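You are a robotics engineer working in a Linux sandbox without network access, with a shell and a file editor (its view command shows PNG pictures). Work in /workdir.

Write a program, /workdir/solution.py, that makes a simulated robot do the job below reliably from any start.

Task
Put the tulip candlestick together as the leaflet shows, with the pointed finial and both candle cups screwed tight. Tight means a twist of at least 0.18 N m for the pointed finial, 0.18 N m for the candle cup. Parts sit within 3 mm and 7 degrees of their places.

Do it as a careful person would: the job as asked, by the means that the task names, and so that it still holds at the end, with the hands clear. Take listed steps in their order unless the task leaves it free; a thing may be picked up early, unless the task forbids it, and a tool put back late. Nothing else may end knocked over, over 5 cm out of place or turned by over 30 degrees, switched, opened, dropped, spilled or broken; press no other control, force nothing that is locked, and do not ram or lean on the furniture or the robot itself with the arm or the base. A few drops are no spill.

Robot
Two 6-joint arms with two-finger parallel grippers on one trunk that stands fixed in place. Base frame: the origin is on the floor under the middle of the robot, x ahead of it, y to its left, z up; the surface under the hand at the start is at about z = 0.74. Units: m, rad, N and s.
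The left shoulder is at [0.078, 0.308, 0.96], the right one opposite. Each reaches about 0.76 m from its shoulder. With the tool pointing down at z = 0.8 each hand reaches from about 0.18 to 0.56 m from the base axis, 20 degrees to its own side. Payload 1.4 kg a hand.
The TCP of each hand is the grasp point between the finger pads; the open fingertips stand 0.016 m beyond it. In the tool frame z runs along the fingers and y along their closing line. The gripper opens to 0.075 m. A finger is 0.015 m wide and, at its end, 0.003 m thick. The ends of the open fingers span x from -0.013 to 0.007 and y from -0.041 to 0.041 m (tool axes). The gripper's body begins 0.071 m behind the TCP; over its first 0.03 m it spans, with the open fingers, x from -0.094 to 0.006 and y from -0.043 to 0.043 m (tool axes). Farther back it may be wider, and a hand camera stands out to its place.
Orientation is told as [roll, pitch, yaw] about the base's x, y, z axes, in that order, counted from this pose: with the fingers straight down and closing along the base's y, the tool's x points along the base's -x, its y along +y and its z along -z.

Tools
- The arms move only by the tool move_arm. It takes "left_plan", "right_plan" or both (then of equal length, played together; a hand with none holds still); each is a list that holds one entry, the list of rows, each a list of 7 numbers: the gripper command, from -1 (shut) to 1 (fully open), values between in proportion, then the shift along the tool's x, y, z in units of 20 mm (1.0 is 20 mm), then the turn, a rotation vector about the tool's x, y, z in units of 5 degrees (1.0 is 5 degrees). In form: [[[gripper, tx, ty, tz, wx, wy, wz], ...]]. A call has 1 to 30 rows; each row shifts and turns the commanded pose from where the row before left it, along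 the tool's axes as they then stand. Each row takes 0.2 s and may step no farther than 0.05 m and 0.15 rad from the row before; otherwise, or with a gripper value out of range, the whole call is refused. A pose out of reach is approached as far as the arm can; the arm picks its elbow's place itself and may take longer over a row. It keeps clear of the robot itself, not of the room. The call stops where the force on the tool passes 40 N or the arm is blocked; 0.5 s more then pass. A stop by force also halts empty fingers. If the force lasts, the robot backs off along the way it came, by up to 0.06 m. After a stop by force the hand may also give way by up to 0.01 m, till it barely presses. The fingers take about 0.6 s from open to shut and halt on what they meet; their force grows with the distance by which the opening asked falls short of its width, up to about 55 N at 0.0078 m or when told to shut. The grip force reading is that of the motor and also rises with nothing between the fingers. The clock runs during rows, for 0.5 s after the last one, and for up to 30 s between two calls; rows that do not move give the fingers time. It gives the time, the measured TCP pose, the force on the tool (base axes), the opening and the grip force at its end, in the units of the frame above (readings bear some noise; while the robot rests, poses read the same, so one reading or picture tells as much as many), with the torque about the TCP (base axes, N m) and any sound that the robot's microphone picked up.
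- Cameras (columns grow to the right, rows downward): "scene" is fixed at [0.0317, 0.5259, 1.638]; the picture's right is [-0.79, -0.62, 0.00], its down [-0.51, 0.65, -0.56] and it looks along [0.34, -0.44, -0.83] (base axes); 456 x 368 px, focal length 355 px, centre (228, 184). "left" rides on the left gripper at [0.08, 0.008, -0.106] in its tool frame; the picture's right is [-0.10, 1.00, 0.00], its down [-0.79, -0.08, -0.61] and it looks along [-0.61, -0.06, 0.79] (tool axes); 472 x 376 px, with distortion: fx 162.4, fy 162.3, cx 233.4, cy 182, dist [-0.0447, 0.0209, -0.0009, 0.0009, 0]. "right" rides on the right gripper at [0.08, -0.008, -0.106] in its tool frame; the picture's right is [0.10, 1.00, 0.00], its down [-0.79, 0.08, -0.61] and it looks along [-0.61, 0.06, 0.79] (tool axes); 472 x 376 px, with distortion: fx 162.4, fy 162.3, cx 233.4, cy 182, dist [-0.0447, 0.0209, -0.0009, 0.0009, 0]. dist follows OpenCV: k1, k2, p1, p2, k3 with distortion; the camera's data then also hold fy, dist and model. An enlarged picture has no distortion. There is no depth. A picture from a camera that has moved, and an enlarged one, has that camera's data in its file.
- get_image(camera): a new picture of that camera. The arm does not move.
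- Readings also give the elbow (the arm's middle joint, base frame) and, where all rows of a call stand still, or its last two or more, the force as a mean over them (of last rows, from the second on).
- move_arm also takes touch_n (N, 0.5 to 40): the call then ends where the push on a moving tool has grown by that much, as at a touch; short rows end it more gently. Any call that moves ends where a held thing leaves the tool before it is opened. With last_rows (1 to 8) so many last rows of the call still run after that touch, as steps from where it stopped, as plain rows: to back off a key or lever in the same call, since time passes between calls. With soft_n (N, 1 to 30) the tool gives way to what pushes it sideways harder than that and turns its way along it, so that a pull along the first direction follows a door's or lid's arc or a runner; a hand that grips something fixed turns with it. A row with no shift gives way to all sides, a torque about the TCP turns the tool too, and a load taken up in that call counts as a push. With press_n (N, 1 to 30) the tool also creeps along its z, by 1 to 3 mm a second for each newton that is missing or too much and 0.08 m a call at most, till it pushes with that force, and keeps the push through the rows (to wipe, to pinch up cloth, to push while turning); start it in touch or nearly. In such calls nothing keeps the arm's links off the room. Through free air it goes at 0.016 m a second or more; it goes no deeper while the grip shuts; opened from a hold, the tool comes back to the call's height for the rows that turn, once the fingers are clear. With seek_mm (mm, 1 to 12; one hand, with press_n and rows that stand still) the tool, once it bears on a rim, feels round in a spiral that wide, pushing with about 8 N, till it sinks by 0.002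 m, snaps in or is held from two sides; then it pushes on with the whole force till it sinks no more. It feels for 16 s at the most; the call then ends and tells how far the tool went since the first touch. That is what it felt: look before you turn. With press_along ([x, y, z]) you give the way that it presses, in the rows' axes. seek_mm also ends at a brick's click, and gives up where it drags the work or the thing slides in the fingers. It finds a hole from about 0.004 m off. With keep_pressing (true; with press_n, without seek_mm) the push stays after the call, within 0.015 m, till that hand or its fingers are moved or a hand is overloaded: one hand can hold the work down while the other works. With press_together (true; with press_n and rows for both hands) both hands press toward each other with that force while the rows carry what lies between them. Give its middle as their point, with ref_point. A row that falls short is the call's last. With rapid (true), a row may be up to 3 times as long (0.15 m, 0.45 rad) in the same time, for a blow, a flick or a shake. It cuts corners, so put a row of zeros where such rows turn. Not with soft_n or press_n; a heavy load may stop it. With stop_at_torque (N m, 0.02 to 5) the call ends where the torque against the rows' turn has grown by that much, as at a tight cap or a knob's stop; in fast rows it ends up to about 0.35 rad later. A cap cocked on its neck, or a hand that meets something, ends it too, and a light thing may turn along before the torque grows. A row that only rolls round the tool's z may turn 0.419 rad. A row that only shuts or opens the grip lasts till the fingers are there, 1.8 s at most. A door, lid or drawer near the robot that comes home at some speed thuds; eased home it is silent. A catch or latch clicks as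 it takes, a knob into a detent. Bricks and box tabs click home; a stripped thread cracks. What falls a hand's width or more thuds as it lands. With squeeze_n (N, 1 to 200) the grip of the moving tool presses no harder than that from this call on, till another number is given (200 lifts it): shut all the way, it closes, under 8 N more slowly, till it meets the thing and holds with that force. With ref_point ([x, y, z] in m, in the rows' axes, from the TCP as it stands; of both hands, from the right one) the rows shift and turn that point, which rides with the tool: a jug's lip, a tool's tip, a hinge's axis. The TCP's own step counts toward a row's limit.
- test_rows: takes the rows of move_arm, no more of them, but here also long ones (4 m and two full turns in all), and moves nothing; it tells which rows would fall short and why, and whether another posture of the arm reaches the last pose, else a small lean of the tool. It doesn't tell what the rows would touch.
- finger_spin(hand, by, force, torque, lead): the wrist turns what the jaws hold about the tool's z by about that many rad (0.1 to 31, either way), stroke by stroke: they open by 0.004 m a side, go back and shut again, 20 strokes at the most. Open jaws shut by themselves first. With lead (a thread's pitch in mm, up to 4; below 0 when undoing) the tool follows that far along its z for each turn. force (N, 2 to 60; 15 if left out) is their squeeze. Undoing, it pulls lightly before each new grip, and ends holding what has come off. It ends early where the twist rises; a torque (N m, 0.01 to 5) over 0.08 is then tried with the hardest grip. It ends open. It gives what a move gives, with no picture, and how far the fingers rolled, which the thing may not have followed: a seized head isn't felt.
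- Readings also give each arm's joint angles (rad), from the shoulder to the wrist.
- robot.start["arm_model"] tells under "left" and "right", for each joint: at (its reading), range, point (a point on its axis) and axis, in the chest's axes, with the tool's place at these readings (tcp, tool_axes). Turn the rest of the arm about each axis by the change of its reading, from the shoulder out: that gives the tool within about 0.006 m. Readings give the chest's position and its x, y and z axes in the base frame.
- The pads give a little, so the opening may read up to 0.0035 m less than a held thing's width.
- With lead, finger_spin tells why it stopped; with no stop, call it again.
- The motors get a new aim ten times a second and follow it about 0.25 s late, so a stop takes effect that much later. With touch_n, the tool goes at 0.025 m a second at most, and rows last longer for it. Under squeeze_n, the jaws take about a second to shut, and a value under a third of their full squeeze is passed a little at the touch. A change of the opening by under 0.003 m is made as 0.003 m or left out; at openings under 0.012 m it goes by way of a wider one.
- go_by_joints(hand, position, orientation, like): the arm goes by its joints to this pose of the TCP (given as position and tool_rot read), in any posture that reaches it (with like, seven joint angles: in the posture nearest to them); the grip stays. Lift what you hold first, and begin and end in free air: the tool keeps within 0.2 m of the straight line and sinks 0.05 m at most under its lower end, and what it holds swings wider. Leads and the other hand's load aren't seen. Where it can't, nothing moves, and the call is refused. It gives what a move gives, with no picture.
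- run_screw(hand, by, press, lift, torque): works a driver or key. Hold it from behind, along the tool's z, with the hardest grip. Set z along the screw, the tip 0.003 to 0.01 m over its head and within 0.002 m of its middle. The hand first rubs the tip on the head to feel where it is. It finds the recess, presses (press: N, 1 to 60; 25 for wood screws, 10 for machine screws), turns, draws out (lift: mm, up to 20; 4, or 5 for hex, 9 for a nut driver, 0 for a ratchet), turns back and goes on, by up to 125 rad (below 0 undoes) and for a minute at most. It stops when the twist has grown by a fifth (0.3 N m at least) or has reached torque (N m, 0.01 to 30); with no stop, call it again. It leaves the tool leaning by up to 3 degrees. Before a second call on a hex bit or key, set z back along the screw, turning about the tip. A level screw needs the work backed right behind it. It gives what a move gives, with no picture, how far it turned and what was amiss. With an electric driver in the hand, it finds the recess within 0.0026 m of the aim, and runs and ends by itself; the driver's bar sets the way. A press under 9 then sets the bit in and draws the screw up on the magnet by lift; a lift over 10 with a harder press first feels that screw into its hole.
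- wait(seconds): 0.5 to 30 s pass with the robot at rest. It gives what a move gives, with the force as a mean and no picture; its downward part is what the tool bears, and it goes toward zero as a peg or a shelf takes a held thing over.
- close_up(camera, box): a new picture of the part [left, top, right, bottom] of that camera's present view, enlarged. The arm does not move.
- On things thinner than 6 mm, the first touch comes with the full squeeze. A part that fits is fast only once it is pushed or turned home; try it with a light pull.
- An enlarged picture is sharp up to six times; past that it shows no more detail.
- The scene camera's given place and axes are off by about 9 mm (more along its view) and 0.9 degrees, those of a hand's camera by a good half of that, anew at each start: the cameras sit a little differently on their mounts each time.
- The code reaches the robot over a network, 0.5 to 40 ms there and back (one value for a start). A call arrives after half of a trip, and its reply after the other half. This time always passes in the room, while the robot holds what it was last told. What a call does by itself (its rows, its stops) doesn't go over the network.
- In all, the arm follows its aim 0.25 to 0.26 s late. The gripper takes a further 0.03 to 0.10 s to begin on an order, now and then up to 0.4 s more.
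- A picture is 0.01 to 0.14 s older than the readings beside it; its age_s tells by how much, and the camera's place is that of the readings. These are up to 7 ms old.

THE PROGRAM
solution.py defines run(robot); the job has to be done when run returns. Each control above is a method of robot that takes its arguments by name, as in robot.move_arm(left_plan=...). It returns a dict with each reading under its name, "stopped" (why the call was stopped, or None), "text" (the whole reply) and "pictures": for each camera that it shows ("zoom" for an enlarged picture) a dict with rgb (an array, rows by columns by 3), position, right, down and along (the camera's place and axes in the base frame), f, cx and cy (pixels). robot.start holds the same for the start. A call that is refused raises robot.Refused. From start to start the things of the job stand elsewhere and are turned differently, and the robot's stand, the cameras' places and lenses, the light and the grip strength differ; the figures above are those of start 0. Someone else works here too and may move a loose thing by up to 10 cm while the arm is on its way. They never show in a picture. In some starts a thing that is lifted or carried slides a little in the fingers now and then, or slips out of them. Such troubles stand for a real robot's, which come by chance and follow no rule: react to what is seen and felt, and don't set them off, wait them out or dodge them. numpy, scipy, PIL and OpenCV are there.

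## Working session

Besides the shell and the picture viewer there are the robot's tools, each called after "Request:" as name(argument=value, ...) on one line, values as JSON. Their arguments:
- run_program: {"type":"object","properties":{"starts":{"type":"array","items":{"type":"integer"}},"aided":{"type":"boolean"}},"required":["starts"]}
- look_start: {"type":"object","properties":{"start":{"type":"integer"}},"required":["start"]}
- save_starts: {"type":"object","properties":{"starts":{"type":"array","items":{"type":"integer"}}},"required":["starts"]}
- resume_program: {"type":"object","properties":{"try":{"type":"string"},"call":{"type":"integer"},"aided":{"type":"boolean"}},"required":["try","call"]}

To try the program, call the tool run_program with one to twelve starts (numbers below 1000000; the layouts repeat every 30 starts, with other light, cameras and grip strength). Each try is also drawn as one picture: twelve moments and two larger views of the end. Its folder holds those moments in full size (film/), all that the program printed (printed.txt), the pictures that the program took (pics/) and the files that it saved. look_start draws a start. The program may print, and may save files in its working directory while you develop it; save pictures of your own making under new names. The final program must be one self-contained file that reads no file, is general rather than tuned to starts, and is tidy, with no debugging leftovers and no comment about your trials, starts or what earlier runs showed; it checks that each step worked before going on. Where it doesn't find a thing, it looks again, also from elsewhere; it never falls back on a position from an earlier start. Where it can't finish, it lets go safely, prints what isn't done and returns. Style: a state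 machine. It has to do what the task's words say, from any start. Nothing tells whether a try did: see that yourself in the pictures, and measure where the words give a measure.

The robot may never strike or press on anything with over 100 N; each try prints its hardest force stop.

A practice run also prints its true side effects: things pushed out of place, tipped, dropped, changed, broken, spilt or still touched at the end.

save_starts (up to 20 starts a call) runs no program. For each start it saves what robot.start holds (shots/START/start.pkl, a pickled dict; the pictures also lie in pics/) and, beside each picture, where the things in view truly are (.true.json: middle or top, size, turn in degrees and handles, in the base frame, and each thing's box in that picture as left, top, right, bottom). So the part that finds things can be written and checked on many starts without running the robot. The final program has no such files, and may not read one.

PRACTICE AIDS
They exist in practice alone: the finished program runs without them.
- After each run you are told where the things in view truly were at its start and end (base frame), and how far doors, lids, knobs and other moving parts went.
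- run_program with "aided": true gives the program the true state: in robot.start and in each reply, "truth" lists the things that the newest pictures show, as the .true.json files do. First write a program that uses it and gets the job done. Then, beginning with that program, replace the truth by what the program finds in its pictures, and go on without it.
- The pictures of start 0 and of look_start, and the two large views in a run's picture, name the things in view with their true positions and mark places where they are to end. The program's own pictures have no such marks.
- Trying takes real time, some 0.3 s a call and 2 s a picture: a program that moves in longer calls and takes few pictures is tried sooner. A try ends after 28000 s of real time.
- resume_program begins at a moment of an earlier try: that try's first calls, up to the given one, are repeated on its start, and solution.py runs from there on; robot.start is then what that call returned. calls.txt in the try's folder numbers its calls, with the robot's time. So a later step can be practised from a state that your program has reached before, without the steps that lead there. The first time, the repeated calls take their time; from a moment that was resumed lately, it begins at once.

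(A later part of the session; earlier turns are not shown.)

```bash
cd /workdir; cat src/a_head.py src/d_arm.py
```

```text
"""Puts the tulip candlestick together.

One hand carries a part while the other watches from the side. Parts are found and aligned by fitting
the edges of their shapes to the hand cameras' pictures. `Job` is the state machine.
"""
import itertools
import re
from dataclasses import dataclass
from typing import NamedTuple

import cv2
import numpy as np
from scipy.optimize import least_squares
from scipy.spatial import ConvexHull, cKDTree

MM = 0.001
DEG = np.pi / 180
UP = np.array([0.0, 0.0, 1.0])
TABLE = 0.74
TRAY = TABLE + 6 * MM   # height of the trays' floors
RIM = 8 * MM            # height of their rims over the floors
CLOTH = np.array([108.0, 130.0, 115.0])   # colour of the tablecloth in a balanced picture
WIDE_OPEN = 75 * MM
FIXED = 1e-3            # the uncertainty of something that a fit may not change


class Setback(Exception):
    """A step did not go as planned."""


# ---------------------------------------------------------------- geometry

def unit(v):
    v = np.asarray(v, float)
    return v / np.maximum(np.linalg.norm(v, axis=-1, keepdims=True), 1e-12)


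def turn(vector):
    return cv2.Rodrigues(np.array(vector, float))[0]


def turn_of(axes):
    skew = (axes - axes.T)[[2, 0, 1], [1, 2, 0]] / 2
    return skew if np.trace(axes) > 2.999 else cv2.Rodrigues(np.array(axes))[0].ravel()


def pose(position=(0, 0, 0), axes=np.eye(3)):
    T = np.eye(4)
    T[:3, :3], T[:3, 3] = axes, position
    return T


def upright(position, yaw=0.0):
    return pose(position, turn(yaw * UP))


def squared(axes):
    u, _, v = np.linalg.svd(np.array(axes, float).T)
    return u @ v


def inv(T):
    return pose(-T[:3, :3].T @ T[:3, 3], T[:3, :3].T)


def apply(T, points):
    return np.asarray(points, float) @ T[:3, :3].T + T[:3, 3]


def moved(T, step, centre):
    """T shifted by step[:3] and turned by step[3:] about `centre`, both in base axes."""
    return pose(centre + step[:3], turn(step[3:])) @ pose(-centre) @ T


def blend(A, B, share):
    return pose(A[:3, 3] + share * (B[:3, 3] - A[:3, 3]), turn(share * turn_of(B[:3, :3] @ A[:3, :3].T)) @ A[:3, :3])


def apart(A, B):
    """Distance and angle between two poses."""
    return np.linalg.norm(A[:3, 3] - B[:3, 3]), np.linalg.norm(turn_of(A[:3, :3] @ B[:3, :3].T))


def heading(v):
    return np.arctan2(v[1], v[0])


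def towards(yaw):
    return np.array([np.cos(yaw), np.sin(yaw), 0.0])


def wrap(angle, period=2 * np.pi):
    return (angle + period / 2) % period - period / 2


def tilt_of(T):
    return np.arccos(np.clip(T[2, 2], -1, 1))


def leaning(v):
    """The least turn that takes the upward direction to v."""
    return turn(unit(np.cross(UP, v)) * np.arccos(np.clip(unit(v)[2], -1, 1)))


def lifted(T, height):
    return pose(height * UP) @ T


def backed(T, distance):
    """The hand's pose T drawn back along its fingers."""
    return T @ pose(-distance * UP)


def hand_axes(yaw, pitch=0.0):
    """Tool axes with the fingers pointing down, leaning by `pitch` towards `yaw`."""
    return turn(yaw * UP) @ turn([0, -pitch, 0]) @ np.diag([-1.0, 1.0, -1.0])


def thinned(points, spacing):
    return points[np.sort(np.unique(np.round(points / spacing), axis=0, return_index=True)[1])]


# ---------------------------------------------------------------- shapes
# A solid has corners, a skin of points all over it, and edges.
# An edge row holds: point, tangent, the normals of its two faces, whether it is a crease, its spacing.

class Lathe:
    """A turned solid. The profile (r, z in mm) runs out along the bottom, up the outside and back in."""

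    def __init__(self, profile, lines=(), spacing=1.0):
        self.a = np.array(profile, float) * MM
        self.b = np.roll(self.a, -1, axis=0)
        along = unit(self.b - self.a)
        self.n = np.stack([along[:, 1], -along[:, 0]], 1)
        self.spacing = spacing * MM
        rows = []
        for j, (r, z) in enumerate(self.a):
            if r > 0:
                count = int(max(12, 2 * np.pi * r / self.spacing))
                angle = np.arange(count) * 2 * np.pi / count
                out = np.stack([np.cos(angle), np.sin(angle), 0 * angle], 1)
                crease = self.n[j - 1] @ self.n[j] < 0.8 or j in lines
                faces = [n[0] * out + n[1] * UP for n in (self.n[j - 1], self.n[j])]
                rows.append(np.hstack([r * out + z * UP, np.cross(UP, out), *faces,
                                       np.tile([crease, self.spacing], (count, 1))]))
        self.edges = np.vstack(rows)
        self.corners = self.edges[::4, :3]
        rz = np.linspace(self.a, self.b, 12).reshape(-1, 2)
        meridians = [rz[:, :1] * towards(angle) + rz[:, 1:] * UP for angle in np.arange(48) * np.pi / 24]
        self.skin = thinned(np.vstack(meridians), 6 * MM)

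    def flanks(self, eye):
        """Edge rows along the lines where the curved sides turn away from the eye."""
        far = max(np.hypot(*eye[:2]), 1e-6)
        rows = [np.zeros((0, 14))]
        for a, b, n in zip(self.a, self.b, self.n):
            cosine = (n[0] * a[0] - n[1] * (eye[2] - a[1])) / (n[0] * far) if n[0] > 0.05 else 1
            if abs(cosine) >= 1:
                continue
            count = max(1, round(np.linalg.norm(b - a) / self.spacing))
            rz = a + (np.arange(count)[:, None] + 0.5) / count * (b - a)
            for angle in heading(eye) + np.arccos(cosine) * np.array([-1, 1]):
                out = towards(angle)
                normal = n[0] * out + n[1] * UP
                rest = np.concatenate([n[0] * UP - n[1] * out, normal, normal, [1, self.spacing]])
                rows.append(np.hstack([rz[:, :1] * out + rz[:, 1:] * UP, np.tile(rest, (count, 1))]))
        return np.vstack(rows)

    def hides(self, p, eye):
        d = eye - p
        (nr, nz), c = self.n.T, (self.n * self.a).sum(1)
        k0, k1 = c - nz * p[:, 2:], -nz * d[:, 2:]
        dd, pd, pp = [(u[:, :2] * v[:, :2]).sum(1)[:, None] for u, v in ((d, d), (p, d), (p, p))]
        A, B, C = nr ** 2 * dd - k1 ** 2, nr ** 2 * pd - k0 * k1, nr ** 2 * pp - k0 ** 2
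        disc = np.where(nr == 0, 0, B ** 2 - A * C)
        A = np.where(np.abs(A) < 1e-15, 1e-15, A)
        low, high = np.minimum(self.a, self.b) - 1e-6, np.maximum(self.a, self.b) + 1e-6
        hidden = np.zeros(len(p), bool)
        for sign in (-1, 1):
            t = (-B + sign * np.sqrt(np.abs(disc))) / A
            r, z = np.sqrt(np.abs(pp + 2 * pd * t + dd * t * t)), p[:, 2:] + t * d[:, 2:]
            hidden |= ((disc >= 0) & (t > 0) & (t < 1) & (r > low[:, 0]) & (r < high[:, 0])
                       & (z > low[:, 1]) & (z < high[:, 1])).any(1)
        return hidden


class Block:
    """A convex solid given by its corners (mm). `drawn` adds closed lines on faces as (normal, corners)."""

    def __init__(self, corners, drawn=(), spacing=1.0, creases=True):
        self.corners = np.array(corners, float) * MM
        hull = ConvexHull(self.corners)
        self.planes = np.unique(hull.equations.round(9), axis=0)
        shares = np.array([(i, j, 24 - i - j) for i in range(25) for j in range(25 - i)]) / 24
        self.skin = thinned(np.vstack([self.corners, *shares @ self.corners[hull.simplices]]), (5 + spacing) * MM)
        lines = []
        for i, face in enumerate(hull.simplices):
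            for k, j in enumerate(hull.neighbors[i]):
                n1, n2 = hull.equations[i, :3], hull.equations[j, :3]
                if j > i and n1 @ n2 < 0.9999:
                    lines.append((*self.corners[np.delete(face, k)], n1, n2, creases and n1 @ n2 < 0.9))
        for normal, loop in drawn:
            loop = np.array(loop, float) * MM
            lines += [(a, b, normal, normal, True) for a, b in zip(loop, np.roll(loop, -1, axis=0))]
        rows = []
        for a, b, n1, n2, crease in lines:
            count = max(1, round(np.linalg.norm(b - a) / (spacing * MM)))
            rest = np.concatenate([unit(b - a), n1, n2, [crease, spacing * MM]])
            rows.append(np.hstack([a + (np.arange(count)[:, None] + 0.5) / count * (b - a), np.tile(rest, (count, 1))]))
        self.edges = np.vstack(rows)

    def flanks(self, eye):
        return np.zeros((0, 14))

    def contains(self, p):
        return (p @ self.planes[:, :3].T + self.planes[:, 3]).max(1) < 0

    def hides(self, p, eye):
        height = p @ self.planes[:, :3].T + self.planes[:, 3]
        rate = (eye - p) @ self.planes[:, :3].T
        t = -height / np.where(np.abs(rate) < 1e-12, 1e-12, rate)
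        return np.where(rate < 0, t, 0).max(1).clip(0) < np.where(rate >= 0, t, 1).min(1).clip(None, 1)


class Shape(list):
    """Solids with their poses in one rigid frame."""

    @classmethod
    def of(cls, *solids):
        return cls((solid, np.eye(4)) for solid in solids)

    def __add__(self, other):
        return Shape([*self, *other])

    def placed(self, T):
        return Shape((solid, T @ place) for solid, place in self)

    def at(self, x, y=0, z=0):
        return self.placed(pose(np.array([x, y, z]) * MM))

    def corners(self):
        return np.vstack([apply(place, solid.corners) for solid, place in self])

    def skin(self):
        return np.vstack([apply(place, solid.skin) for solid, place in self])

    def hides(self, points, eye):
        hidden = np.zeros(len(points), bool)
        for solid, place in self:
            back = inv(place)
            hidden[~hidden] = solid.hides(apply(back, points[~hidden]), apply(back, eye))
        return hidden

    def outline(self, eye):
        """The edges that face the eye, as rows of point, tangent, outward normal and spacing."""
        found = []
        for solid, place in self:
            local, fixed = apply(inv(place), eye), solid.edges
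            one, two = [((local - fixed[:, :3]) * fixed[:, i:i + 3]).sum(1) > 0 for i in (6, 9)]
            rows = np.vstack([fixed[(one != two) | (one & (fixed[:, 12] > 0))], solid.flanks(local)])
            axes = place[:3, :3].T
            found.append(np.column_stack([apply(place, rows[:, :3]), rows[:, 3:6] @ axes,
                                          unit(rows[:, 6:9] + rows[:, 9:12]) @ axes, rows[:, 13]]))
        return np.vstack(found)


def oblong(x, y, z):
    return [(i * x / 2, j * y / 2, z) for i, j in ((1, 1), (-1, 1), (-1, -1), (1, -1))]


def turned(*profile, **options):
    return Shape.of(Lathe(profile, **options))


def stud(bottom, top):
    return turned((0, bottom), (2.85, bottom), (2.85, top - 1), (2, top), (0, top), spacing=0.6)


def rod(x0, x1):
    section = [(i * y, 7 + j * z) for i in (-1, 1) for j in (-1, 1) for y, z in ((4.9, 3.2), (2.2, 5.9))]
    return Shape.of(Block([(x, y, z) for x in (x0, x1) for y, z in section], spacing=1.5))


def finger(side):
    tip = [(6.4, 0, 15), (-4.1, 0, 15), (6.4, 2.8, 15), (-4.1, 2.8, 15)]
    waist = [(5.6, -0.6, -6.5), (-22.6, 0, -6.5), (5.6, 6.8, -6.5), (-22.6, 5.4, -6.5)]
    root = [(7.7, 3, -56), (-72.9, 4.7, -56), (7.7, 24.2, -56), (-72.9, 12.3, -56)]
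    return Shape.of(*[Block(np.array(corners) * [1, side, 1], spacing=spacing, creases=False)
                      for corners, spacing in ((tip + waist, 0.5), (waist + root, 1.5))])


FINGERS = finger(1), finger(-1)
PALM = Shape.of(Block(list(itertools.product((-94, 12), (-55, 55), (-66, -200))), spacing=6))
CAMERA = Shape.of(Block(list(itertools.product((55, 105), (-32, 32), (-88, -135))), spacing=10))


def fingers(gap):
    return FINGERS[0].placed(pose([0, gap / 2, 0])) + FINGERS[1].placed(pose([0, -gap / 2, 0]))


def in_fingers(points, gap):
    """Whether any of the points (tool frame) lies inside a finger, or would if the hand were a little off."""
    points = np.vstack([points + [x * MM, 0, -1 * MM] for x in (-2, 2)])
    return any(solid.contains(apply(inv(place), points)).any() for solid, place in fingers(gap))


# ---------------------------------------------------------------- the arms

class Chain:
    """The six joints of an arm as the robot believes them to be."""
    JOINTS = [0, 1, 3, 4, 5, 6]

    def __init__(self, start, side):
        model = start['arm_model'][side]
        chest = pose(start['chest position'], squared(start['chest axes']))
        self.rest, self.range, points, axes = [np.array(model[key])[self.JOINTS]
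                                               for key in ('at', 'range', 'point', 'axis')]
        self.points, self.axes = apply(chest, points), unit(axes @ chest[:3, :3].T)
        self.tool = chest @ pose(model['tcp'], squared(model['tool_axes']))

    def walk(self, q):
        R, t, axes, points = np.eye(3), np.zeros(3), [], []
        for point, axis, angle in zip(self.points, self.axes, q - self.rest):
            axes.append(R @ axis)
            points.append(R @ point + t)
            R = R @ turn(axis * angle)
            t = points[-1] - R @ point
        return pose(t, R) @ self.tool, np.array(axes), np.array(points)

    def forward(self, q):
        return self.walk(q)[0]

    def solve(self, T, q):
        """The joint angles near `q` that come closest to T, and by how much they miss it."""
        for _ in range(25):
            now, axes, points = self.walk(q)
            miss = np.concatenate([T[:3, 3] - now[:3, 3], turn_of(T[:3, :3] @ now[:3, :3].T)])
            if np.abs(miss).max() < 2e-5:
                break
            J = np.hstack([np.cross(axes, now[:3, 3] - points), axes]).T
            step = np.linalg.solve(J.T @ J + 1e-4 * np.eye(6), J.T @ miss)
            q = np.clip(q + step * min(1, 0.5 / np.abs(step).max()), *self.range.T)
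        return q, np.abs(miss).max()


class Arm:
    """Moves one arm to true poses. `error` holds its joints' offsets and the shift of its base."""
    SHAKE = np.array([0.012, 0.02, -0.02, 0.02, 0.02, 0.02])     # rad, to ease a part into a close fit
    TREMBLE = np.array([0.007, 0, 0, 0, 0.007, 0.012])           # rad, to free the joints that bear no weight
    PLAY = np.array([0.008, 0.014, 0.022, 0.02, 0.006, 0.014])   # rad, by which friction holds each joint back
    MARGIN = np.array([[0.05, 0.05, 0.3, 0.04, 0.05, 0.05], [-0.05, -0.05, -0.04, -0.04, -0.05, -0.05]])

    def __init__(self, robot, side):
        self.robot, self.side = robot, side
        self.chain = Chain(robot.start, side)
        self.error, self.droop, self.balance = np.zeros(9), np.zeros(6), np.ones(3)
        self.opening, self.load, self.grasped = WIDE_OPEN, None, 0.0
        self.q, self.came, self.adrift = self.chain.rest, np.zeros(6), False
        self.command = self.read(robot.start)
        self.goal = self.aim = self.q   # where the joints should be, and where they are sent to get there
        self.mount = self.given_mount = inv(self.command) @ self.camera_of(robot.start['pictures'][side])

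    # -------- where the hand is

    def read(self, reply):
        self.gap, self.moment = reply[self.side + '_finger_gap'], reply[self.side + '_moment']
        self.pressing = np.linalg.norm(reply[self.side + '_wrist_force']) > 13
        roll, pitch, yaw = reply[self.side + '_tool_rot']
        reported = pose(reply[self.side + '_position'], hand_axes(yaw, -pitch) @ turn([-roll, 0, 0]))
        self.joints = list(reply[self.side + '_joint angles'])
        self.q = self.chain.solve(reported, np.array(self.joints)[Chain.JOINTS])[0]
        return reported

    def true(self, q, error=None):
        error = self.error if error is None else error
        return pose(error[6:]) @ self.chain.forward(q + error[:6])

    @property
    def T(self):
        return self.true(self.q)

    @property
    def shoulder(self):
        return self.chain.points[0] + self.error[6:]

    def bearing(self, point):
        return heading(point - self.shoulder)

    def distance(self, point):
        return np.hypot(*(point - self.shoulder)[:2])

    def solve(self, T, near=None):
        """The joint readings that bring the hand to T, or None."""
        first = self.chain.rest if near is None else near + self.error[:6]
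        q, miss = self.chain.solve(pose(-self.error[6:]) @ T, first)
        low, high = self.chain.range.T + self.MARGIN
        q = q - self.error[:6]
        return q if miss < 1e-4 and (q > low).all() and (q < high).all() and not self.cramped(q) else None

    def cramped(self, q):
        """Whether the elbow is folded, or the camera drawn in, so far that the arm may meet the robot's shoulders."""
        x, y, z = (self.chain.forward(q) @ self.given_mount)[:3, 3]
        return q[2] > 149 * DEG or np.linalg.norm([x - 0.05, max(0, abs(y) - 0.3), z - 0.93]) < 0.105

    def reaches(self, *poses):
        return all(self.solve(T) is not None for T in poses)

    def hand(self, gap=None):
        return fingers(self.gap if gap is None else gap) + PALM

    def holds(self):
        return self.load is not None and abs(self.gap - self.grasped) < 4 * MM

    def bulk(self, gap=None):
        """Points all over the hand and its load, in the tool frame."""
        return (self.hand(gap) + CAMERA + (self.load.solids() if self.load else Shape())).skin()

    def links(self, T):
        """Points along the middle of the forearm and the wrist, with the hand at T, which has to be within reach."""
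        joints = self.chain.walk(self.solve(T) + self.error[:6])[2][2:] + self.error[6:]
        return np.linspace(joints[:-1], joints[1:], 8).reshape(-1, 3)

    # -------- moving

    def play(self, aims, **options):
        """Sends the joints through the given aims, a row for each. Tells whether it got through them all."""
        aims, alarms = list(aims), 0
        while aims:
            rows, command = [], self.command
            for aim in aims[:30]:
                step = inv(command) @ self.chain.forward(aim)
                command = command @ step
                rows.append([2 * self.opening / WIDE_OPEN - 1, *step[:3, 3] / 0.02, *turn_of(step[:3, :3]) / (5 * DEG)])
            reply = self.robot.move_arm(**{self.side + '_plan': [np.array(rows).tolist()]}, **options)
            before, reported, stop = self.q, self.read(reply), reply['stopped']
            self.came = self.q - before
            short = re.search(r'row (\d+): (.*?); short by', reply['text'])  # such a row is the call's last
            self.adrift |= bool(short)
            if not stop and not short:
                self.command, self.aim, aims = self.chain.forward(aim), aim, aims[30:]
                continue
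            self.command, self.aim, alarms = reported, self.q, alarms + 1
            if stop:
                row = re.search(r'row (\d+)', stop)
                aims = aims[min(int(row[1]) if row else 1, len(rows)) - 1:]
                harmless = 'left the tool' in stop and (self.holds() or 'squeeze_n' in options)
            else:
                aims, harmless = aims[int(short[1]):], 'other arm' not in short[2]
            if not harmless or alarms > 4:
                self.goal = self.q
                if stop and 'stop_at_torque' in options:
                    return False
                self.droop = np.zeros(6)
                raise Setback(f'the {self.side} arm was stopped: {stop or short[2]}')
            aims = aims and self.between(self.q, aims[0]) + aims[1:]
        return True

    def anchor(self):
        """After a row that fell short, tells the robot outright which pose is meant, or else to stay where it is."""
        adrift, self.adrift = self.adrift, False
        for _ in range(2 * adrift):
            R = self.command[:3, :3] @ hand_axes(0).T
            angles = [np.arctan2(R[2, 1], R[2, 2]), -np.arcsin(R[2, 0]), np.arctan2(R[1, 0], R[0, 0])]
            try:
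                self.read(self.robot.go_by_joints(hand=self.side, position=self.command[:3, 3].tolist(),
                                                  orientation=angles, like=self.joints))
                return
            except self.robot.Refused:
                self.command, self.goal, self.aim = self.chain.forward(self.q), self.q, self.q

    def between(self, start, end, stride=35 * MM, swing=0.125):
        far, angle = apart(self.chain.forward(start), self.chain.forward(end))
        count = int(max(far / stride, angle / swing, np.abs(end - start).max() / 0.15)) + 1
        return list(np.linspace(start, end, count + 1)[1:])

    def follow(self, path, shake=(0, 0, 0, 0, 0, 0), fade=0):
        """Follows joint angles. Shaking the joints, less and less for `fade` more rows, frees them of friction."""
        path = np.array(path) + np.linspace(self.aim - self.goal, self.droop, len(path) + 1)[1:]
        left = np.arange(len(path) + fade)[::-1]
        swings = np.minimum(1, left / max(fade, 1)) * (-1) ** left
        aims = np.vstack([path, *path[-1:].repeat(fade, 0)]) + np.outer(swings, shake)
        self.goal = path[-1] - self.droop
        self.play([aim for a, b in zip([self.aim, *aims], aims) for aim in self.between(a, b, 48 * MM, 0.146)])

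    def trace(self, poses):
        path = [self.goal]
        for T in poses:
            path.append(self.solve(T, path[-1]))
            if path[-1] is None:
                raise Setback(f'the {self.side} arm cannot reach that far')
        return path[1:]

    def glide(self, T, stride=15 * MM, **shaking):
        """Moves the hand in a straight line."""
        start = self.true(self.goal)
        far, angle = apart(start, T)
        count = int(max(far / stride, angle / 0.08)) + 1
        self.follow(self.trace([blend(start, T, (i + 1) / count) for i in range(count)]), **shaking)

    def glide_first(self, poses, stride=15 * MM):
        """Glides to the first of the poses that is within reach, if any is."""
        for T in poses:
            if self.solve(T, self.goal) is not None:
                return self.glide(T, stride)

    def sweep(self, poses, **options):
        """Goes through poses that lie up to 0.4 rad apart, a row for each."""
        path = self.trace(poses)
        self.goal = path[-1]
        return self.play([q + self.droop for q in path], rapid=True, **options)

    def nudge(self, T):
        """A short move from where the hand really is, allowing for the joints to lag as they do now."""
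        lag = self.aim - self.q
        onward = self.came * (self.trace([T])[0] - self.q) > 1e-5
        self.goal, self.droop = self.q, lag - ~onward * np.clip(lag - self.droop, -self.PLAY, self.PLAY) / 2
        self.glide(T, 10 * MM, shake=self.TREMBLE, fade=2)

    def settle(self, T, within):
        for _ in range(4):
            if apart(self.T, T)[0] > within and not self.pressing:
                self.nudge(T)

    def creep(self, T, way=-UP):
        """Closes in on T along `way` in ever shorter steps, keeping to the line. Tells whether it got there."""
        lefts = []
        while len(lefts) < 5 or lefts[-5] - lefts[-1] > 1.5 * MM:
            lefts.append((T - self.T)[:3, 3] @ way)
            if lefts[-1] < 1 * MM:
                return True
            if self.pressing and len(lefts) > 1 and lefts[-2] - lefts[-1] < 1 * MM:
                break
            self.nudge(pose(-way * max(0, lefts[-1] - np.clip(0.4 * lefts[-1], 3 * MM, 15 * MM))) @ T)
        return False

    def fingers_to(self, opening, squeeze=200):
        self.opening = min(opening, WIDE_OPEN)
        self.play([self.aim], squeeze_n=squeeze)

    def close_on(self, kind):
        if self.opening == 0:  # fingers that have just lost their hold may still be on their way
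            self.play([self.aim] * 9, squeeze_n=kind.squeeze)
        else:
            self.fingers_to(0, kind.squeeze)
        self.grasped = self.gap

    def let_go(self, back, spare=22 * MM):
        """Opens the fingers if they grip something and draws the hand back along them, as far as it can."""
        self.load = None
        if self.opening == 0 and self.gap > 4 * MM:
            self.fingers_to(self.gap + spare)
        self.goal, self.droop = self.q, np.zeros(6)
        self.glide_first([backed(self.T, back), lifted(backed(self.T, back / 2), back / 2), lifted(self.T, back / 2)])

    def raised(self, q, bulk, floor):
        """A posture near q with all of the hand above `floor`, drawn in towards the shoulder where it must be."""
        T = self.true(q)
        lift = max(0, floor - apply(T, bulk)[:, 2].min()) * UP
        outward = towards(self.bearing(T[:3, 3]))
        options = (self.solve(pose(lift - back * outward) @ T, q) for back in np.arange(0, 0.25, 0.02))
        return next((option for option in options if option is not None), q)

    def travel(self, T, scenery):
        """Takes the hand to T by the lowest way that keeps clear of the scenery."""
        self.anchor()
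        goal, bulk = self.solve(T), self.bulk()
        if goal is None:
            raise Setback(f'the {self.side} arm cannot reach that far')
        ends = [self.true(self.goal), T]
        rooms = np.array([scenery.room(apply(end, bulk)) for end in ends])
        short = np.hypot(*(ends[0] - T)[:2, 3]) < 0.06

        def spare_at(via):
            """Room beyond what is needed, which is less near the ends of the way."""
            needed = min(25 * MM, *rooms + [0.25 * apart(via, end)[0] for end in ends])
            return scenery.room(apply(via, bulk)) - needed

        ways = []
        for floor in [0] * int(short) + [0.865, 0.9, 0.94, 0.98, 1.01]:
            corners = [self.goal, self.raised(self.goal, bulk, floor), self.raised(goal, bulk, floor), goal]
            path = [q for a, b in zip(corners, corners[1:]) for q in self.between(a, b, (22 if self.load else 35) * MM)]
            spare = min(spare_at(self.true(q)) for q in path)
            ways.append((spare, path))
            if spare > -2 * MM:
                break
        spare, path = max(ways, key=lambda way: way[0])
        if spare < -15 * MM:
            raise Setback(f'the {self.side} arm has no free way')
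        self.droop = self.droop * short
        self.follow(path)
        self.anchor()
        self.come_to_rest()

    def come_to_rest(self):
        """A soft arm may sway for a while after a long move."""
        for _ in range(4):
            before = self.T
            self.read(self.robot.wait(seconds=0.5))
            if apart(before, self.T)[0] < 1 * MM:
                return

    # -------- looking

    @staticmethod
    def camera_of(data):
        return pose(data['position'], squared([data['right'], data['down'], data['along']]))

    def view_with(self, data, *wider):
        self.q = self.chain.solve(self.camera_of(data) @ inv(self.given_mount), self.q)[0]
        return View(self.T @ self.mount, [*wider, Picture(data, self.balance)], self.hand().placed(inv(self.mount)))

    def look(self, points=None):
        """A view with the whole picture and, if points are given, an enlarged one of them."""
        view = self.view_with(self.robot.get_image(camera=self.side)['pictures'][self.side])
        return view if points is None else self.enlarge(view, points)

    def enlarge(self, view, points):
        whole = view.pictures[0]
        uv = whole.distorted(view.pixels(whole, points).clip(0, whole.size))
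        half = whole.size / 2 * np.clip(((np.ptp(uv, axis=0) + 8) / whole.size).max(), 1 / 6, 1)
        middle = np.clip((uv.min(0) + uv.max(0)) / 2, half, whole.size - half)
        box = np.concatenate([middle - half, middle + half]).clip(0).tolist()
        return self.view_with(self.robot.close_up(camera=self.side, box=box)['pictures']['zoom'], *view.pictures)

    def tune_camera(self):
        """Sets the white balance by the cloth and the camera's true mount by the fingers. Tells whether it saw them."""
        picture = self.look().pictures[0]
        cloth = picture.rgb[picture.mask('green') > 0]
        if len(cloth) > 1000:
            self.balance = self.balance * CLOTH / np.median(cloth, axis=0)
        shape, T = fingers(self.gap), self.T
        view = self.look(apply(T, [(x, y, z) for x, z in ((0.01, 0.03), (-0.03, -0.02)) for y in (-0.06, 0.06)]))
        view.gripper = Shape()
        starts = [pose(shift * MM * view.T[:3, 2]) @ T for shift in range(-24, 25, 4)]
        seen = best_fit(shape, starts, (4, 4, 0.35, 0.35), view, 20 * MM)
        if seen.support > 0.38:
            self.mount = inv(seen.T) @ view.T
        return seen.support > 0.38

    def aimed(self, point, yaw, slope, distance, offset=18 * DEG):
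        """The hand's pose for seeing `point` along `yaw`, `slope` down from level, `offset` off the fingers' line."""
        axes = hand_axes(yaw, np.pi / 2 - slope - offset)
        eye = point - distance * (np.cos(slope) * towards(yaw) - np.sin(slope) * UP)
        return pose(eye - axes @ self.mount[:3, 3], axes)


class Scenery:
    """What a hand has to keep clear of: the given points, the table and the robot's trunk."""

    def __init__(self, *clouds):
        self.tree = cKDTree(np.vstack([np.zeros((1, 3)), *clouds]))

    def gap(self, points):
        """How far the points are from everything but the table."""
        trunk = np.maximum(points[:, 0] - 0.115, points[:, 2] - 0.93).min()
        return min(self.tree.query(points, distance_upper_bound=0.08)[0].min(), 0.08, trunk)

    def room(self, points):
        return min(self.gap(points), points[:, 2].min() - TABLE)
```

```bash
cd /workdir; cat src/b_parts.py; cat sol_dev.py; cat conf.json; ls runs/046_start1057 runs/047_start1057 runs/048_start1057
```

```text
# ---------------------------------------------------------------- the candlestick (sizes in mm)

@dataclass(eq=False)
class Kind:
    """A kind of part: its shape, how it is taken and how it goes on."""
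    name: str
    shape: Shape
    colour: str             # one of a picture's masks
    side: str = 'left'      # the hand on whose side it is laid out
    width: float = 0        # between the fingers
    grip_z: float = 0       # height on the part at which the pads take it
    grip_depth: float = 8   # how far beyond the TCP that point lies
    squeeze: float = 20     # N
    pitches: tuple = (12, 20, 28, 35, 0, -12)   # of the hand that takes it, the handiest first
    clear: float = 0        # height over its seat from which it is clear of the candlestick
    entry: float = 0        # height over its seat at which the close fit begins
    thread: float = 0       # height over its seat that is left to screw down
    rests: tuple = (90,)    # the tilts in degrees, other than upright, at which it can rest
    rights: float = 0       # the tilt from which it tips upright by itself
    round: bool = True
    reversible: bool = False

    def __post_init__(self):
        corners = self.shape.corners()
        self.height = corners[:, 2].max()
        self.radius = np.hypot(*corners[:, :2].T).max()
        self.middle = self.height / 2 * UP
        self.size = np.linalg.norm(corners - self.middle, axis=1).max()
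        self.standoff = self.height - self.grip_z * MM + 45 * MM
        skin = self.shape.skin()
        self.core = self.middle + 0.8 * (skin[::max(1, len(skin) // 50)] - self.middle)

    def box(self, T, spare=0.0):
        """Points round the part at pose T, with room to spare."""
        corners = self.shape.corners()
        return apply(T, list(itertools.product(*zip(corners.min(0) - spare, corners.max(0) + spare))))

    def resting(self, axes, spot):
        """The pose with these axes in which the part rests on `spot`, its middle over it."""
        lowest = (self.shape.corners() @ axes[2]).min()
        return pose(spot - axes @ self.middle * [1, 1, 0] - lowest * UP, axes)


STEM = turned((0, 1.3), (72, 1.3), (72, 7.3), (62, 12.1), (60.5, 12), (50, 18.2), (40, 21.8), (17.8, 24.3),
              (17.8, 25.3), (17.1, 27), (7.8, 27), (7.8, 94), (0, 94), lines=(4,), spacing=1.5) + stud(106.3, 120.7)
KEY = Shape.of(Block(oblong(12.8, 9, 93.5) + oblong(12.8, 9, 102.7) + oblong(10.1, 6.5, 106.3), spacing=0.5))
HUB = Shape.of(Block(oblong(33, 28, 0) + oblong(33, 28, 14), drawn=[(UP, oblong(14.4, 10.4, 14))]))
BOSS = turned((0, 0), (10.5, 0), (12, 1.5), (12, 12.5), (10.5, 14), (0, 14)) + stud(14, 36)
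SPAN = 85
THREAD_PITCH = 1.0
TIGHT = 0.37    # N m as read, which leaves the twist asked when the wrist's friction is taken off

FOOT = Kind('foot', STEM, 'brass', width=15.8, grip_z=72, grip_depth=4, squeeze=200, pitches=(30, 36, 42), rests=())
BALL = Kind('ball', turned((10.3, 0), (15.9, 0), (20.4, 4.2), (23.3, 9.2), (24.9, 15.2), (25.8, 20.3), (26.4, 21),
                           (25.8, 21.7), (24.9, 26.8), (23.3, 32.8), (20.4, 37.8), (15.9, 42), (10.3, 42), (8.5, 39.5),
                           (8.5, 2.5)),
            'red', width=51, grip_z=21, grip_depth=9, clear=93, entry=79,
            rests=(90, 75, 60, 43), rights=20, reversible=True)
COLLAR = Kind('collar', turned((10.3, 0), (15.5, 0), (16, 1.2), (16, 3.8), (14.6, 6), (15.3, 9), (16, 12), (15.3, 15),
                               (14.6, 18), (16, 19.8), (16, 24), (10.4, 24), (8.5, 21.5), (8.5, 2.5)),
              'brass', width=31, grip_z=15, clear=51, entry=37, rights=30, reversible=True)
ARM = Kind('arm', HUB + rod(16.5, 74) + rod(-16.5, -74) + BOSS.at(SPAN) + BOSS.at(-SPAN),
           'brass', width=28, grip_z=9, grip_depth=9, squeeze=40, clear=27, entry=12.5, rights=42, round=False)
FINIAL = Kind('finial', turned((3.3, 0), (13, 0), (13, 15), (15, 20), (15, 28), (9.9, 35.8), (2, 44), (0, 44), (0, 16),
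                               (2.9, 16), (2.9, 1)),
              'brass', width=29, grip_z=24, grip_depth=6, clear=12.7, entry=12.7, thread=6,
              rests=(86, 128), rights=18)
DISH = Kind('drip dish', turned((3.4, 0), (19.5, 0), (29, 7.3), (29, 16), (26, 16), (25, 7.5), (3.4, 7.5)),
            'red', width=57, grip_z=12, grip_depth=9, clear=22, entry=22, rests=(90, 180), rights=100)
CUP = Kind('candle cup', turned((3.3, 0), (11.5, 0), (11.9, 14), (19, 14.9), (20.5, 16.3), (20.5, 18), (15.5, 18.5),
                                (15.6, 32), (13.9, 40), (10.9, 40), (9.5, 38), (9.5, 19), (0, 19), (0, 16), (2.9, 16),
                                (2.9, 1)),
           'brass', 'right', width=30.2, grip_z=31, grip_depth=9, clear=14, entry=14, thread=4,
           rests=(61, 107, 180), rights=15)
CANDLE = Kind('candle', turned((0, 0), (8.5, 0), (9, 1.3), (9, 58), (4, 64), (0, 64)),
              'white', 'right', width=17, grip_z=40, grip_depth=6, squeeze=12, clear=21, entry=21, rights=5)
SHADE = Kind('shade', turned((17, 0), (20, 0), (19.8, 20.5), (20.7, 21.4), (26.2, 33), (29.5, 41.3), (30, 49),
                             (27.8, 57.7), (25.4, 68), (24.7, 76.7), (26, 85.4), (29.3, 91.7), (27, 92), (22.3, 77),
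                             (27, 50), (16.5, 22), (16.5, 1)),
             'red', 'right', width=57, grip_z=47, grip_depth=4, clear=71, entry=21, rests=(79, 91, 180), rights=10)
PARTS = ARM, SHADE, BALL, DISH, CANDLE, CUP, FINIAL, COLLAR


@dataclass(eq=False)
class Step:
    """A step of the leaflet: a part and its seat in the foot's frame."""
    kind: Kind
    x: float
    z: float

    @property
    def seat(self):
        return self.over(0)

    def solids(self):
        return self.kind.shape.placed(self.seat)

    def over(self, height):
        """The part's pose in the foot's frame, `height` mm over its seat."""
        return pose(np.array([self.x, 0, self.z + height]) * MM)


STEPS = [Step(BALL, 0, 28), Step(COLLAR, 0, 70), Step(ARM, 0, 94), Step(FINIAL, 0, 108)] + [
    Step(kind, x, z) for kind, z in ((DISH, 108), (CUP, 116), (CANDLE, 135), (SHADE, 135)) for x in (SPAN, -SPAN)]


@dataclass(eq=False)
class Thing:
    """A part with its pose: in the base frame, or in the tool frame while it is held."""
    kind: Kind
    T: np.ndarray
    unproven: bool = False  # whether a search has turned it up, and no close look has borne that out yet
    endwise: bool = False   # whether it is taken by its ends, as when it has rolled against something

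    def solids(self):
        return self.kind.shape.placed(self.T)

    @property
    def middle(self):
        return apply(self.T, self.kind.middle)

    @property
    def tilt(self):
        return tilt_of(self.T) / DEG

    @property
    def has_free_ends(self):
        return self.kind in (BALL, COLLAR, FINIAL, CANDLE) and abs(self.tilt - 90) < 12

    def grip(self):
        """The point at which the pads take the part as it rests, and its width there."""
        kind = self.kind
        if self.endwise:
            return kind.middle, kind.height
        if kind is ARM and self.tilt > 45:
            return np.array([0, 6 * np.sign(self.T[2, 1]), 7]) * MM, 14 * MM
        if kind is DISH and self.tilt > 140:
            return 8 * MM * UP, kind.width * MM
        if kind is CUP and self.tilt > 45:
            return (3 * MM * UP, 23 * MM) if self.tilt > 140 else (34 * MM * UP, 30 * MM)
        return kind.grip_z * MM * UP, kind.width * MM

    def opening(self):
        """How far to open for it: less if it has fallen over, as it may then lie close to other things."""
        return min(WIDE_OPEN, self.grip()[1] + (26 if self.tilt < 45 else 15) * MM)

import sys; sys.path.insert(0,'/workdir')
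import dev
def run(robot): dev.live(robot)
{"patience":12,"real":9000}
runs/046_start1057:
calls.txt
film.png
printed.txt
solution.py

runs/047_start1057:
calls.txt
film.png
printed.txt
probe.png
solution.py

runs/048_start1057:
calls.txt
film.png
printed.txt
probe.png
solution.py
```

```bash
cd /workdir; cat dev.py | head -200; cat runs/046_start1057/printed.txt; sed -n 440,470p runs/046_start1057/calls.txt | cut -c1-260
```

```text
"""Development harness: logging, recording, replay, resume."""
import sys, os, pickle, time, io, json, glob, traceback
import numpy as np, cv2
sys.path.insert(0,'/workdir')
import main as M
from main import *
np.set_printoptions(precision=1,suppress=True,linewidth=200)
class S: robot=None; n=0; t=0; truth=[]; job=None; fits=[]; shots=0
def mm(v): return (np.array(v)*1e3).round(1)
def log(*a): print(f'[{S.n} {S.t:.0f}s]',*a)
def pack(r):
    r=dict(r)
    if 'pictures' in r: r['pictures']={k:{**p,'rgb':cv2.imencode('.png',np.asarray(p['rgb']),[cv2.IMWRITE_PNG_COMPRESSION,1])[1]} for k,p in r['pictures'].items()}
    return r
def unpack(r):
    if 'pictures' in r: r['pictures']={k:{**p,'rgb':cv2.imdecode(p['rgb'],1)} for k,p in r['pictures'].items()}
    return r
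class Tap:
    def __init__(s,robot,start=None,record=True):
        s.r=robot; s.start=start or robot.start; s.Refused=robot.Refused
        s.f=open('rec.pkl','wb') if record else None
        if s.f: pickle.dump(('start',{},pack(s.start)),s.f)
    def __getattr__(s,name):
        def call(**k):
            try: r=getattr(s.r,name)(**k)
            except s.Refused as e:
                if s.f: pickle.dump((name,k,str(e)),s.f); s.f.flush()
                raise
            S.n+=1; S.t=r.get('t',S.t)
            if r.get('truth') is not None: S.truth=r['truth']
            if s.f: pickle.dump((name,k,pack(r)),s.f); s.f.flush()
            if name not in('get_image','close_up'):
                ex=[l for l in r['text'].split('\n') if l.strip() and not l.startswith(('t:','left_','right_','chest ')) and 'allow' not in l]
                if ex: log('TEXT',' | '.join(ex)[:330])
            return r
        return call
class End(BaseException): pass
class Replay:
    class Refused(Exception): pass
    def __init__(s,d,skip=0,stop=10**9):
        s.f=open(d+'/rec.pkl','rb'); s.start=unpack(pickle.load(s.f)[2]); s.stop=stop
        while skip>0: skip-=not isinstance(pickle.load(s.f)[2],str)
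    def __getattr__(s,name):
        def call(**k):
            if S.n>=s.stop: raise End('stop')
            try: n,kk,r=pickle.load(s.f)
            except EOFError: raise End('eof')
            if n!=name: raise End(f'replay has {n}, asked {name}')
            if os.environ.get('SAME'):
                assert kk.keys()==k.keys(),(kk.keys(),k.keys())
                for key in k:
                    if k[key]!=kk[key] and (np.shape(k[key])!=np.shape(kk[key]) or np.abs(np.subtract(k[key],kk[key])).max()>1e-3): raise End(f'differs {key} {S.n}')
            if isinstance(r,str): raise s.Refused(r)
            return unpack(r)
        return call
NAMED={k:v for k,v in vars(M).items() if isinstance(v,Kind)}; NAMED.update({f'step{i}':s for i,s in enumerate(STEPS)})
class P(pickle.Pickler):
    def persistent_id(s,o):
        if isinstance(o,Tap): return 'robot'
        if isinstance(o,(Kind,Step)): return next(k for k,v in NAMED.items() if v is o)
class U(pickle.Unpickler):
    def persistent_load(s,k): return S.robot if k=='robot' else NAMED[k]
def overlay(view,bodies,screens=Shape(),level=-1,text='',crop=True):
    pic=view.pictures[level]; im=cv2.resize(pic.rgb.clip(0,255).astype(np.uint8),None,fx=2,fy=2,interpolation=cv2.INTER_CUBIC)
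    for k,b in enumerate(bodies):
        o=sum((x.solids() for x in bodies if x is not b),screens)
        for _,_,uv,_,_ in view.sight(b.solids(),o,[pic]):
            for u,v in uv*2+0.5: cv2.circle(im,(int(round(u)),int(round(v))),1,[(0,255,255),(0,255,0),(255,0,255)][k%3],-1)
    cv2.putText(im,text,(5,28),0,0.9,(255,255,0),2); return im
def show(name,views,bodies,screens=Shape(),text='',levels=(-1,)):
    os.makedirs('ov',exist_ok=True)
    im=np.hstack([overlay(v,bodies,screens,l,text) for v in views for l in levels if l<len(v.pictures)])
    cv2.imwrite(f'ov/{S.n:04d}_{name}.jpg',im[...,::-1],[cv2.IMWRITE_JPEG_QUALITY,80])
def true_of(kind,T):
    c=[t for t in S.truth if t['name'].endswith(kind.name)]; mid=apply(T,kind.middle)
    return min(c,key=lambda t:np.linalg.norm(np.array(t['centre'])-mid)) if c else None
def versus(kind,T):
    t=true_of(kind,T)
    if t is None: return '(no truth)'
    return f"err{mm(apply(T,kind.middle)-t['centre'])}"+(f" yaw{np.degrees(wrap(heading(T[:3,0])-t['yaw']*DEG,np.pi)):.1f}" if kind in(ARM,FOOT) else '')+(f" tilt{t['tilt']}" if t['tilt'] else '')
def after(owner,name):
    def deco(f):
        old=getattr(owner,name)
        def new(*a,**k):
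            r=old(*a,**k); f(r,*a,**k); return r
        new.__name__=name; setattr(owner,name,new)
    return deco
def states(names):
    for name in names:
        def wrapit(name):
            old=getattr(Job,name)
            def new(self):
                log('==',name,self.step.kind.name if self.steps else '',f'real {time.time()-S.t0:.0f}')
                if S.save:
                    os.makedirs('st',exist_ok=True); P(open(f'st/{S.n:04d}_{name}.pkl','wb')).dump(self)
                return old(self)
            new.__name__=name; setattr(Job,name,new)
        if hasattr(Job,name): wrapit(name)
def go(robot,state=None,save=True):
    import hooks
    S.t0=time.time(); S.save=save
    if state:
        d=os.path.dirname(os.path.dirname(state)); n,name=os.path.basename(state)[:-4].split('_',1); S.n=int(n)
        S.robot=Tap(robot,Replay(d).start,save)
        if save: open('first','w').write(n)
        S.job=U(open(state,'rb')).load(); first=getattr(S.job,name)
    else:
        S.robot=Tap(robot,None,save); S.job=Job(S.robot); first=None
    if first:
        def once(): del S.job.prepare; return first
        S.job.prepare=once
    try: S.job.run()
    except Exception: traceback.print_exc(file=sys.stdout)
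    log('END',f'real {time.time()-S.t0:.0f}')
def live(robot):
    out=sys.stdout; sys.stdout=open('log.txt','w',buffering=1)
    import hooks
    go(robot,None if len(robot.start.get('pictures',{}))==3 and robot.start.get('t',9)<1 else open('/workdir/resume.txt').read().strip())
    sys.stdout=out
    L=open('log.txt').read().split('\n')
    print('\n'.join(l[:70] for l in L if l.startswith(('Not ','The ','Trace')) or l.startswith('Setback') and 'injected' not in l or 'END' in l))
def replay(d,state=None,stop=10**9):
    d=os.path.abspath(d); first=int(open(d+'/first').read()) if os.path.exists(d+'/first') else 0
    if state is not None: state=sorted(glob.glob(f'{d}/st/{state:04d}_*'),key=os.path.getmtime)[0]
    R=Replay(d,int(os.path.basename(state)[:4])-first if state else 0,stop); os.makedirs('/workdir/tmp/rp',exist_ok=True); os.chdir('/workdir/tmp/rp')
    try: go(R,state,False)
    except End as e: print('replay ended:',e)
if __name__=='__main__':
    import dev
    dev.replay(sys.argv[1],*[int(a) for a in sys.argv[2:]])
Setback: the fingers did not close on the finial
Setback: the finial is not where it was
Setback: the left arm was stopped: the arm would meet the robot's body
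Setback: the left arm was stopped: the arm would meet the robot's body
Setback: the left arm was stopped: the arm would meet the robot's body
Setback: the left arm was stopped: the arm would meet the robot's body
Setback: the left arm was stopped: the arm would meet the robot's body
Setback: the left arm was stopped: the arm would meet the robot's body
Setback: the left arm was stopped: the arm would meet the robot's body
Setback: the left arm was stopped: the arm would meet the robot's body
Setback: the left arm was stopped: the arm would meet the robot's body
Setback: the left arm was stopped: the arm would meet the robot's body
Not done: finial, drip dish, drip dish, candle cup, candle cup, candle, candle, shade, shade.
440 370.7 s move_arm
441 371.7 s wait
442 373.1 s move_arm
443 374.2 s move_arm
444 375.4 s move_arm
445 376.5 s move_arm
446 377.7 s move_arm
447 378.8 s move_arm
448 380.2 s move_arm
449 380.2 s get_image
450 380.2 s close_up
451 380.3 s get_image
452 380.3 s close_up
453 381.6 s move_arm
454 382.7 s move_arm
455 383.9 s move_arm
456 385.0 s move_arm
457 386.2 s move_arm
458 387.7 s move_arm
459 391.6 s move_arm
460 392.6 s move_arm
461 395.4 s move_arm
462 396.6 s move_arm
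463 399.3 s move_arm
464 400.7 s move_arm
465 403.0 s move_arm
466 404.2 s move_arm
467 405.3 s move_arm
468 406.4 s move_arm
469 409.0 s move_arm
470 410.3 s move_arm
```

```bash
cd /workdir; cat hooks.py; find runs -name rec.pkl | wc -l; find runs -name rec.pkl | xargs ls -la | awk '{print $5,$9}' | tail -20; ls runs | awk -F_ '{print $1}' | uniq -c | tail -25 | tr '\n' ' '
```

```text
from dev import *
import main as M
states('prepare find_foot measure_foot find_parts move_foot next_step search fetch place check screw review recover finish put_down'.split())
@after(Arm,'tune_camera')
def _(r,a): d=inv(a.given_mount)@a.mount; log('mount',a.side,mm(d[:3,3]),np.degrees(turn_of(d[:3,:3])),a.balance*100)
@after(Job,'sight_foot')
def _(r,j,a,g=None):
    log('sight',a.side,r and versus(FOOT,r[1]).split(' yaw')[0],'q',np.degrees(a.q).round(0))
    if r: b=fit([Body(STEM,r[1])],[r[0]],passes=[(3,9)]); show('foot',[r[0]],[b],text=f'{b.support:.2f}',levels=(1,2))
@after(M,'calibrate')
def _(r,arms,s):
    for a in arms: log('cal',a.side,np.degrees(r[0][a][:6]),mm(r[0][a][6:]))
    log('misfit',r[2],[mm(p) for p in r[1].values()])
@after(Job,'measure_foot')
def _(r,j): log('foot',mm(j.foot[:3,3]),versus(FOOT,j.foot))
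@after(M,'examine')
def _(b,view,kind,T,*a):
    log('  exam',kind.name,mm(b.T[:3,3]),f'tilt {np.degrees(tilt_of(b.T)):.0f} sup {b.support:.2f} score {b.score:.2f} n {b.count}',versus(kind,b.T)); show('exam_'+kind.name.split()[-1],[view],[b],text=f'{kind.name} {b.score:.2f}')
@after(Job,'survey')
def _(r,j,*a,**k): log('loose',[(t.kind.name.split()[-1],*(t.T[:2,3]*1e3).round().astype(int).tolist()) for t in j.loose])
states(['step_done'])
@after(M,'fit')
def _(r,bodies,views,screens=Shape(),passes=None):
    if len(bodies)==2: S.lastfit=(bodies,views,screens)
    if len(views)==2 and len(bodies)==1 and views[1].pictures[-1] is not getattr(S,'lp',None) and sys._getframe(2).f_code.co_name=='review':
        log('  review',len(r.shape),f'sup {r.support:.2f} n {r.count}',mm(r.T[:3,3]),f'yaw {np.degrees(heading(r.T[:3,0])):.1f}'); show(f'rev{len(r.shape)}',views,[r],screens)
@after(M,'work_spot')
def _(r,*a): log('spot',mm(r))
@after(Arm,'settle')
def _(r,a,T,*x,**k): log('   settle',a.side[0],mm(a.T[:3,3]-T[:3,3]),f'{np.degrees(apart(a.T,T)[1]):.1f}')
oldn=Arm.nudge; NUD=[]
def nudge(a,T): oldn(a,T); NUD.append(' '.join(f'{x:.1f}' for x in mm(a.T[:3,3]-T[:3,3])))
Arm.nudge=nudge
oldc=Arm.creep
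def creep(a,*x):
    NUD.clear(); r=oldc(a,*x); log('   creep',r,' | '.join(NUD)); return r
Arm.creep=creep
@after(Job,'take')
def _(r,j,a,thing,*x): log('took',thing.kind.name,f'gap {a.gap*1e3:.1f} miss',mm((inv(r)@a.T)[:3,3]),f'pitch {180-np.degrees(tilt_of(r)):.0f}','load',mm(apply(a.load.T,thing.kind.grip_z*MM*UP)),f'lean {np.degrees(np.arccos(-a.load.T[2,2])):.0f}')
@after(Job,'watch')
def _(r,j,a,p,*x,**k): c=a.T@a.mount; log('watch',a.side,mm(c[:3,3]-p),'q',np.degrees(a.q).round(0))
old=Job.measure
def measure(j,T,spread,*x,**k):
    try: return old(j,T,spread,*x,**k)
    finally:
        (p,s),views,sc=S.lastfit; kind=j.step.kind; loc=inv(s.T@j.step.seat)@p.T; w=j.watcher
        tp=true_of(kind,p.T); tf=true_of(FOOT,s.T); ta=true_of(ARM,s.T); tx=''
        if tp and tf:
            seat=np.array(tf['centre'])+[0,0,-0.06+j.step.z*MM]
            if j.step.x and ta: seat[:2]=ta['centre'][:2]; d=towards(ta['yaw']*DEG); seat+=d*np.sign(d@s.T[:3,0])*j.step.x*MM
            tx=f"true{mm(np.array(tp['centre'])-kind.middle-seat)} tilt{tp['tilt']} foot{mm(np.array(tf['centre'])[:2])}y{tf['yaw']}"
        log('  meas',mm(s.T[:3,:3]@loc[:3,3]),f'lean{np.degrees(tilt_of(loc)):.1f}'+('' if kind.round else f' yaw{np.degrees(wrap(heading(loc[:3,0]),np.pi)):.1f}'),f'sup {p.support:.2f}/{s.support:.2f} dp',mm(p.T[:3,3]-T[:3,3]),'w',mm(apply(views[1].T@inv(w.T@w.mount),T[:3,3])-T[:3,3]),tx)
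        show('meas',views,[p,s],sc,f'{kind.name} {p.support:.2f} {s.support:.2f}')
Job.measure=measure

@after(Arm,'sweep')
def _(r,a,p,**k):
    if a.opening==0: log('   roll',len(p),r,a.moment[2],a.gap)
@after(Job,'find_in_hand')
def _(b,j,a,v):
    T=a.T@a.load.T; d=np.abs(a.load.kind.box(b.T)-a.load.kind.box(T)).max()
    if d>3*MM: log('  inhand',f'sup {b.support:.2f}',mm((inv(a.T)@b.T-a.load.T)[:3,3]),f'{np.degrees(tilt_of(inv(T)@b.T)):.0f}deg'); show('inhand',[v],[b],a.hand().placed(a.T))
oldnote=Job.note
def note(j,t):
    log('SETBACK',t,[(x['name'].split()[-1],mm(x['centre']).astype(int).tolist(),x['tilt']) for x in S.truth if x['name'].endswith(j.step.kind.name)] if j.steps else '')
    if isinstance(t,Exception) and not isinstance(t,Setback): traceback.print_exception(t,file=sys.stdout)
    oldnote(j,t)
    if j.setbacks>=CONF.get('patience',99) or time.time()-S.t0>CONF.get('real',1e9): j.setbacks=99
Job.note=note
@after(Job,'step_done')
def _(r,j):
    if len(j.built)>=CONF.get('until',99): j.setbacks=99
CONF=json.load(open('/workdir/conf.json'))
if CONF.get('script'): exec(open('/workdir/'+CONF['script']).read())
Job.duds=property(lambda j: j.__dict__.setdefault('_duds',Shape()), lambda j,v: j.__dict__.__setitem__('_duds',v))
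@after(Job,'grasp_for')
def _(r,j,a,thing,*x):
    if r[0]>0: log('  price',a.side,thing.kind.name,'endwise'*int(thing.endwise),f'{r[0]:.1f}', r[1] is not None and f'pitch {180-np.degrees(tilt_of(r[1])):.0f}')
8
22303970 runs/017_start0/rec.pkl
19487889 runs/017_start17/rec.pkl
18769031 runs/020_start8/rec.pkl
219299 runs/021_start17/rec.pkl
23160204 runs/022_start17/rec.pkl
2306658 runs/023_start17/rec.pkl
19838911 runs/024_start17/rec.pkl
31218485 runs/038_start1022/rec.pkl
      1 023       1 024       1 025       2 026       1 027       2 028       2 029       4 030       8 031       1 032      12 033       1 034       8 035      12 036       1 038      12 039      12 040       1 041       1 042      12 043       1 044       8 045      12 046       1 047       1 048 
```

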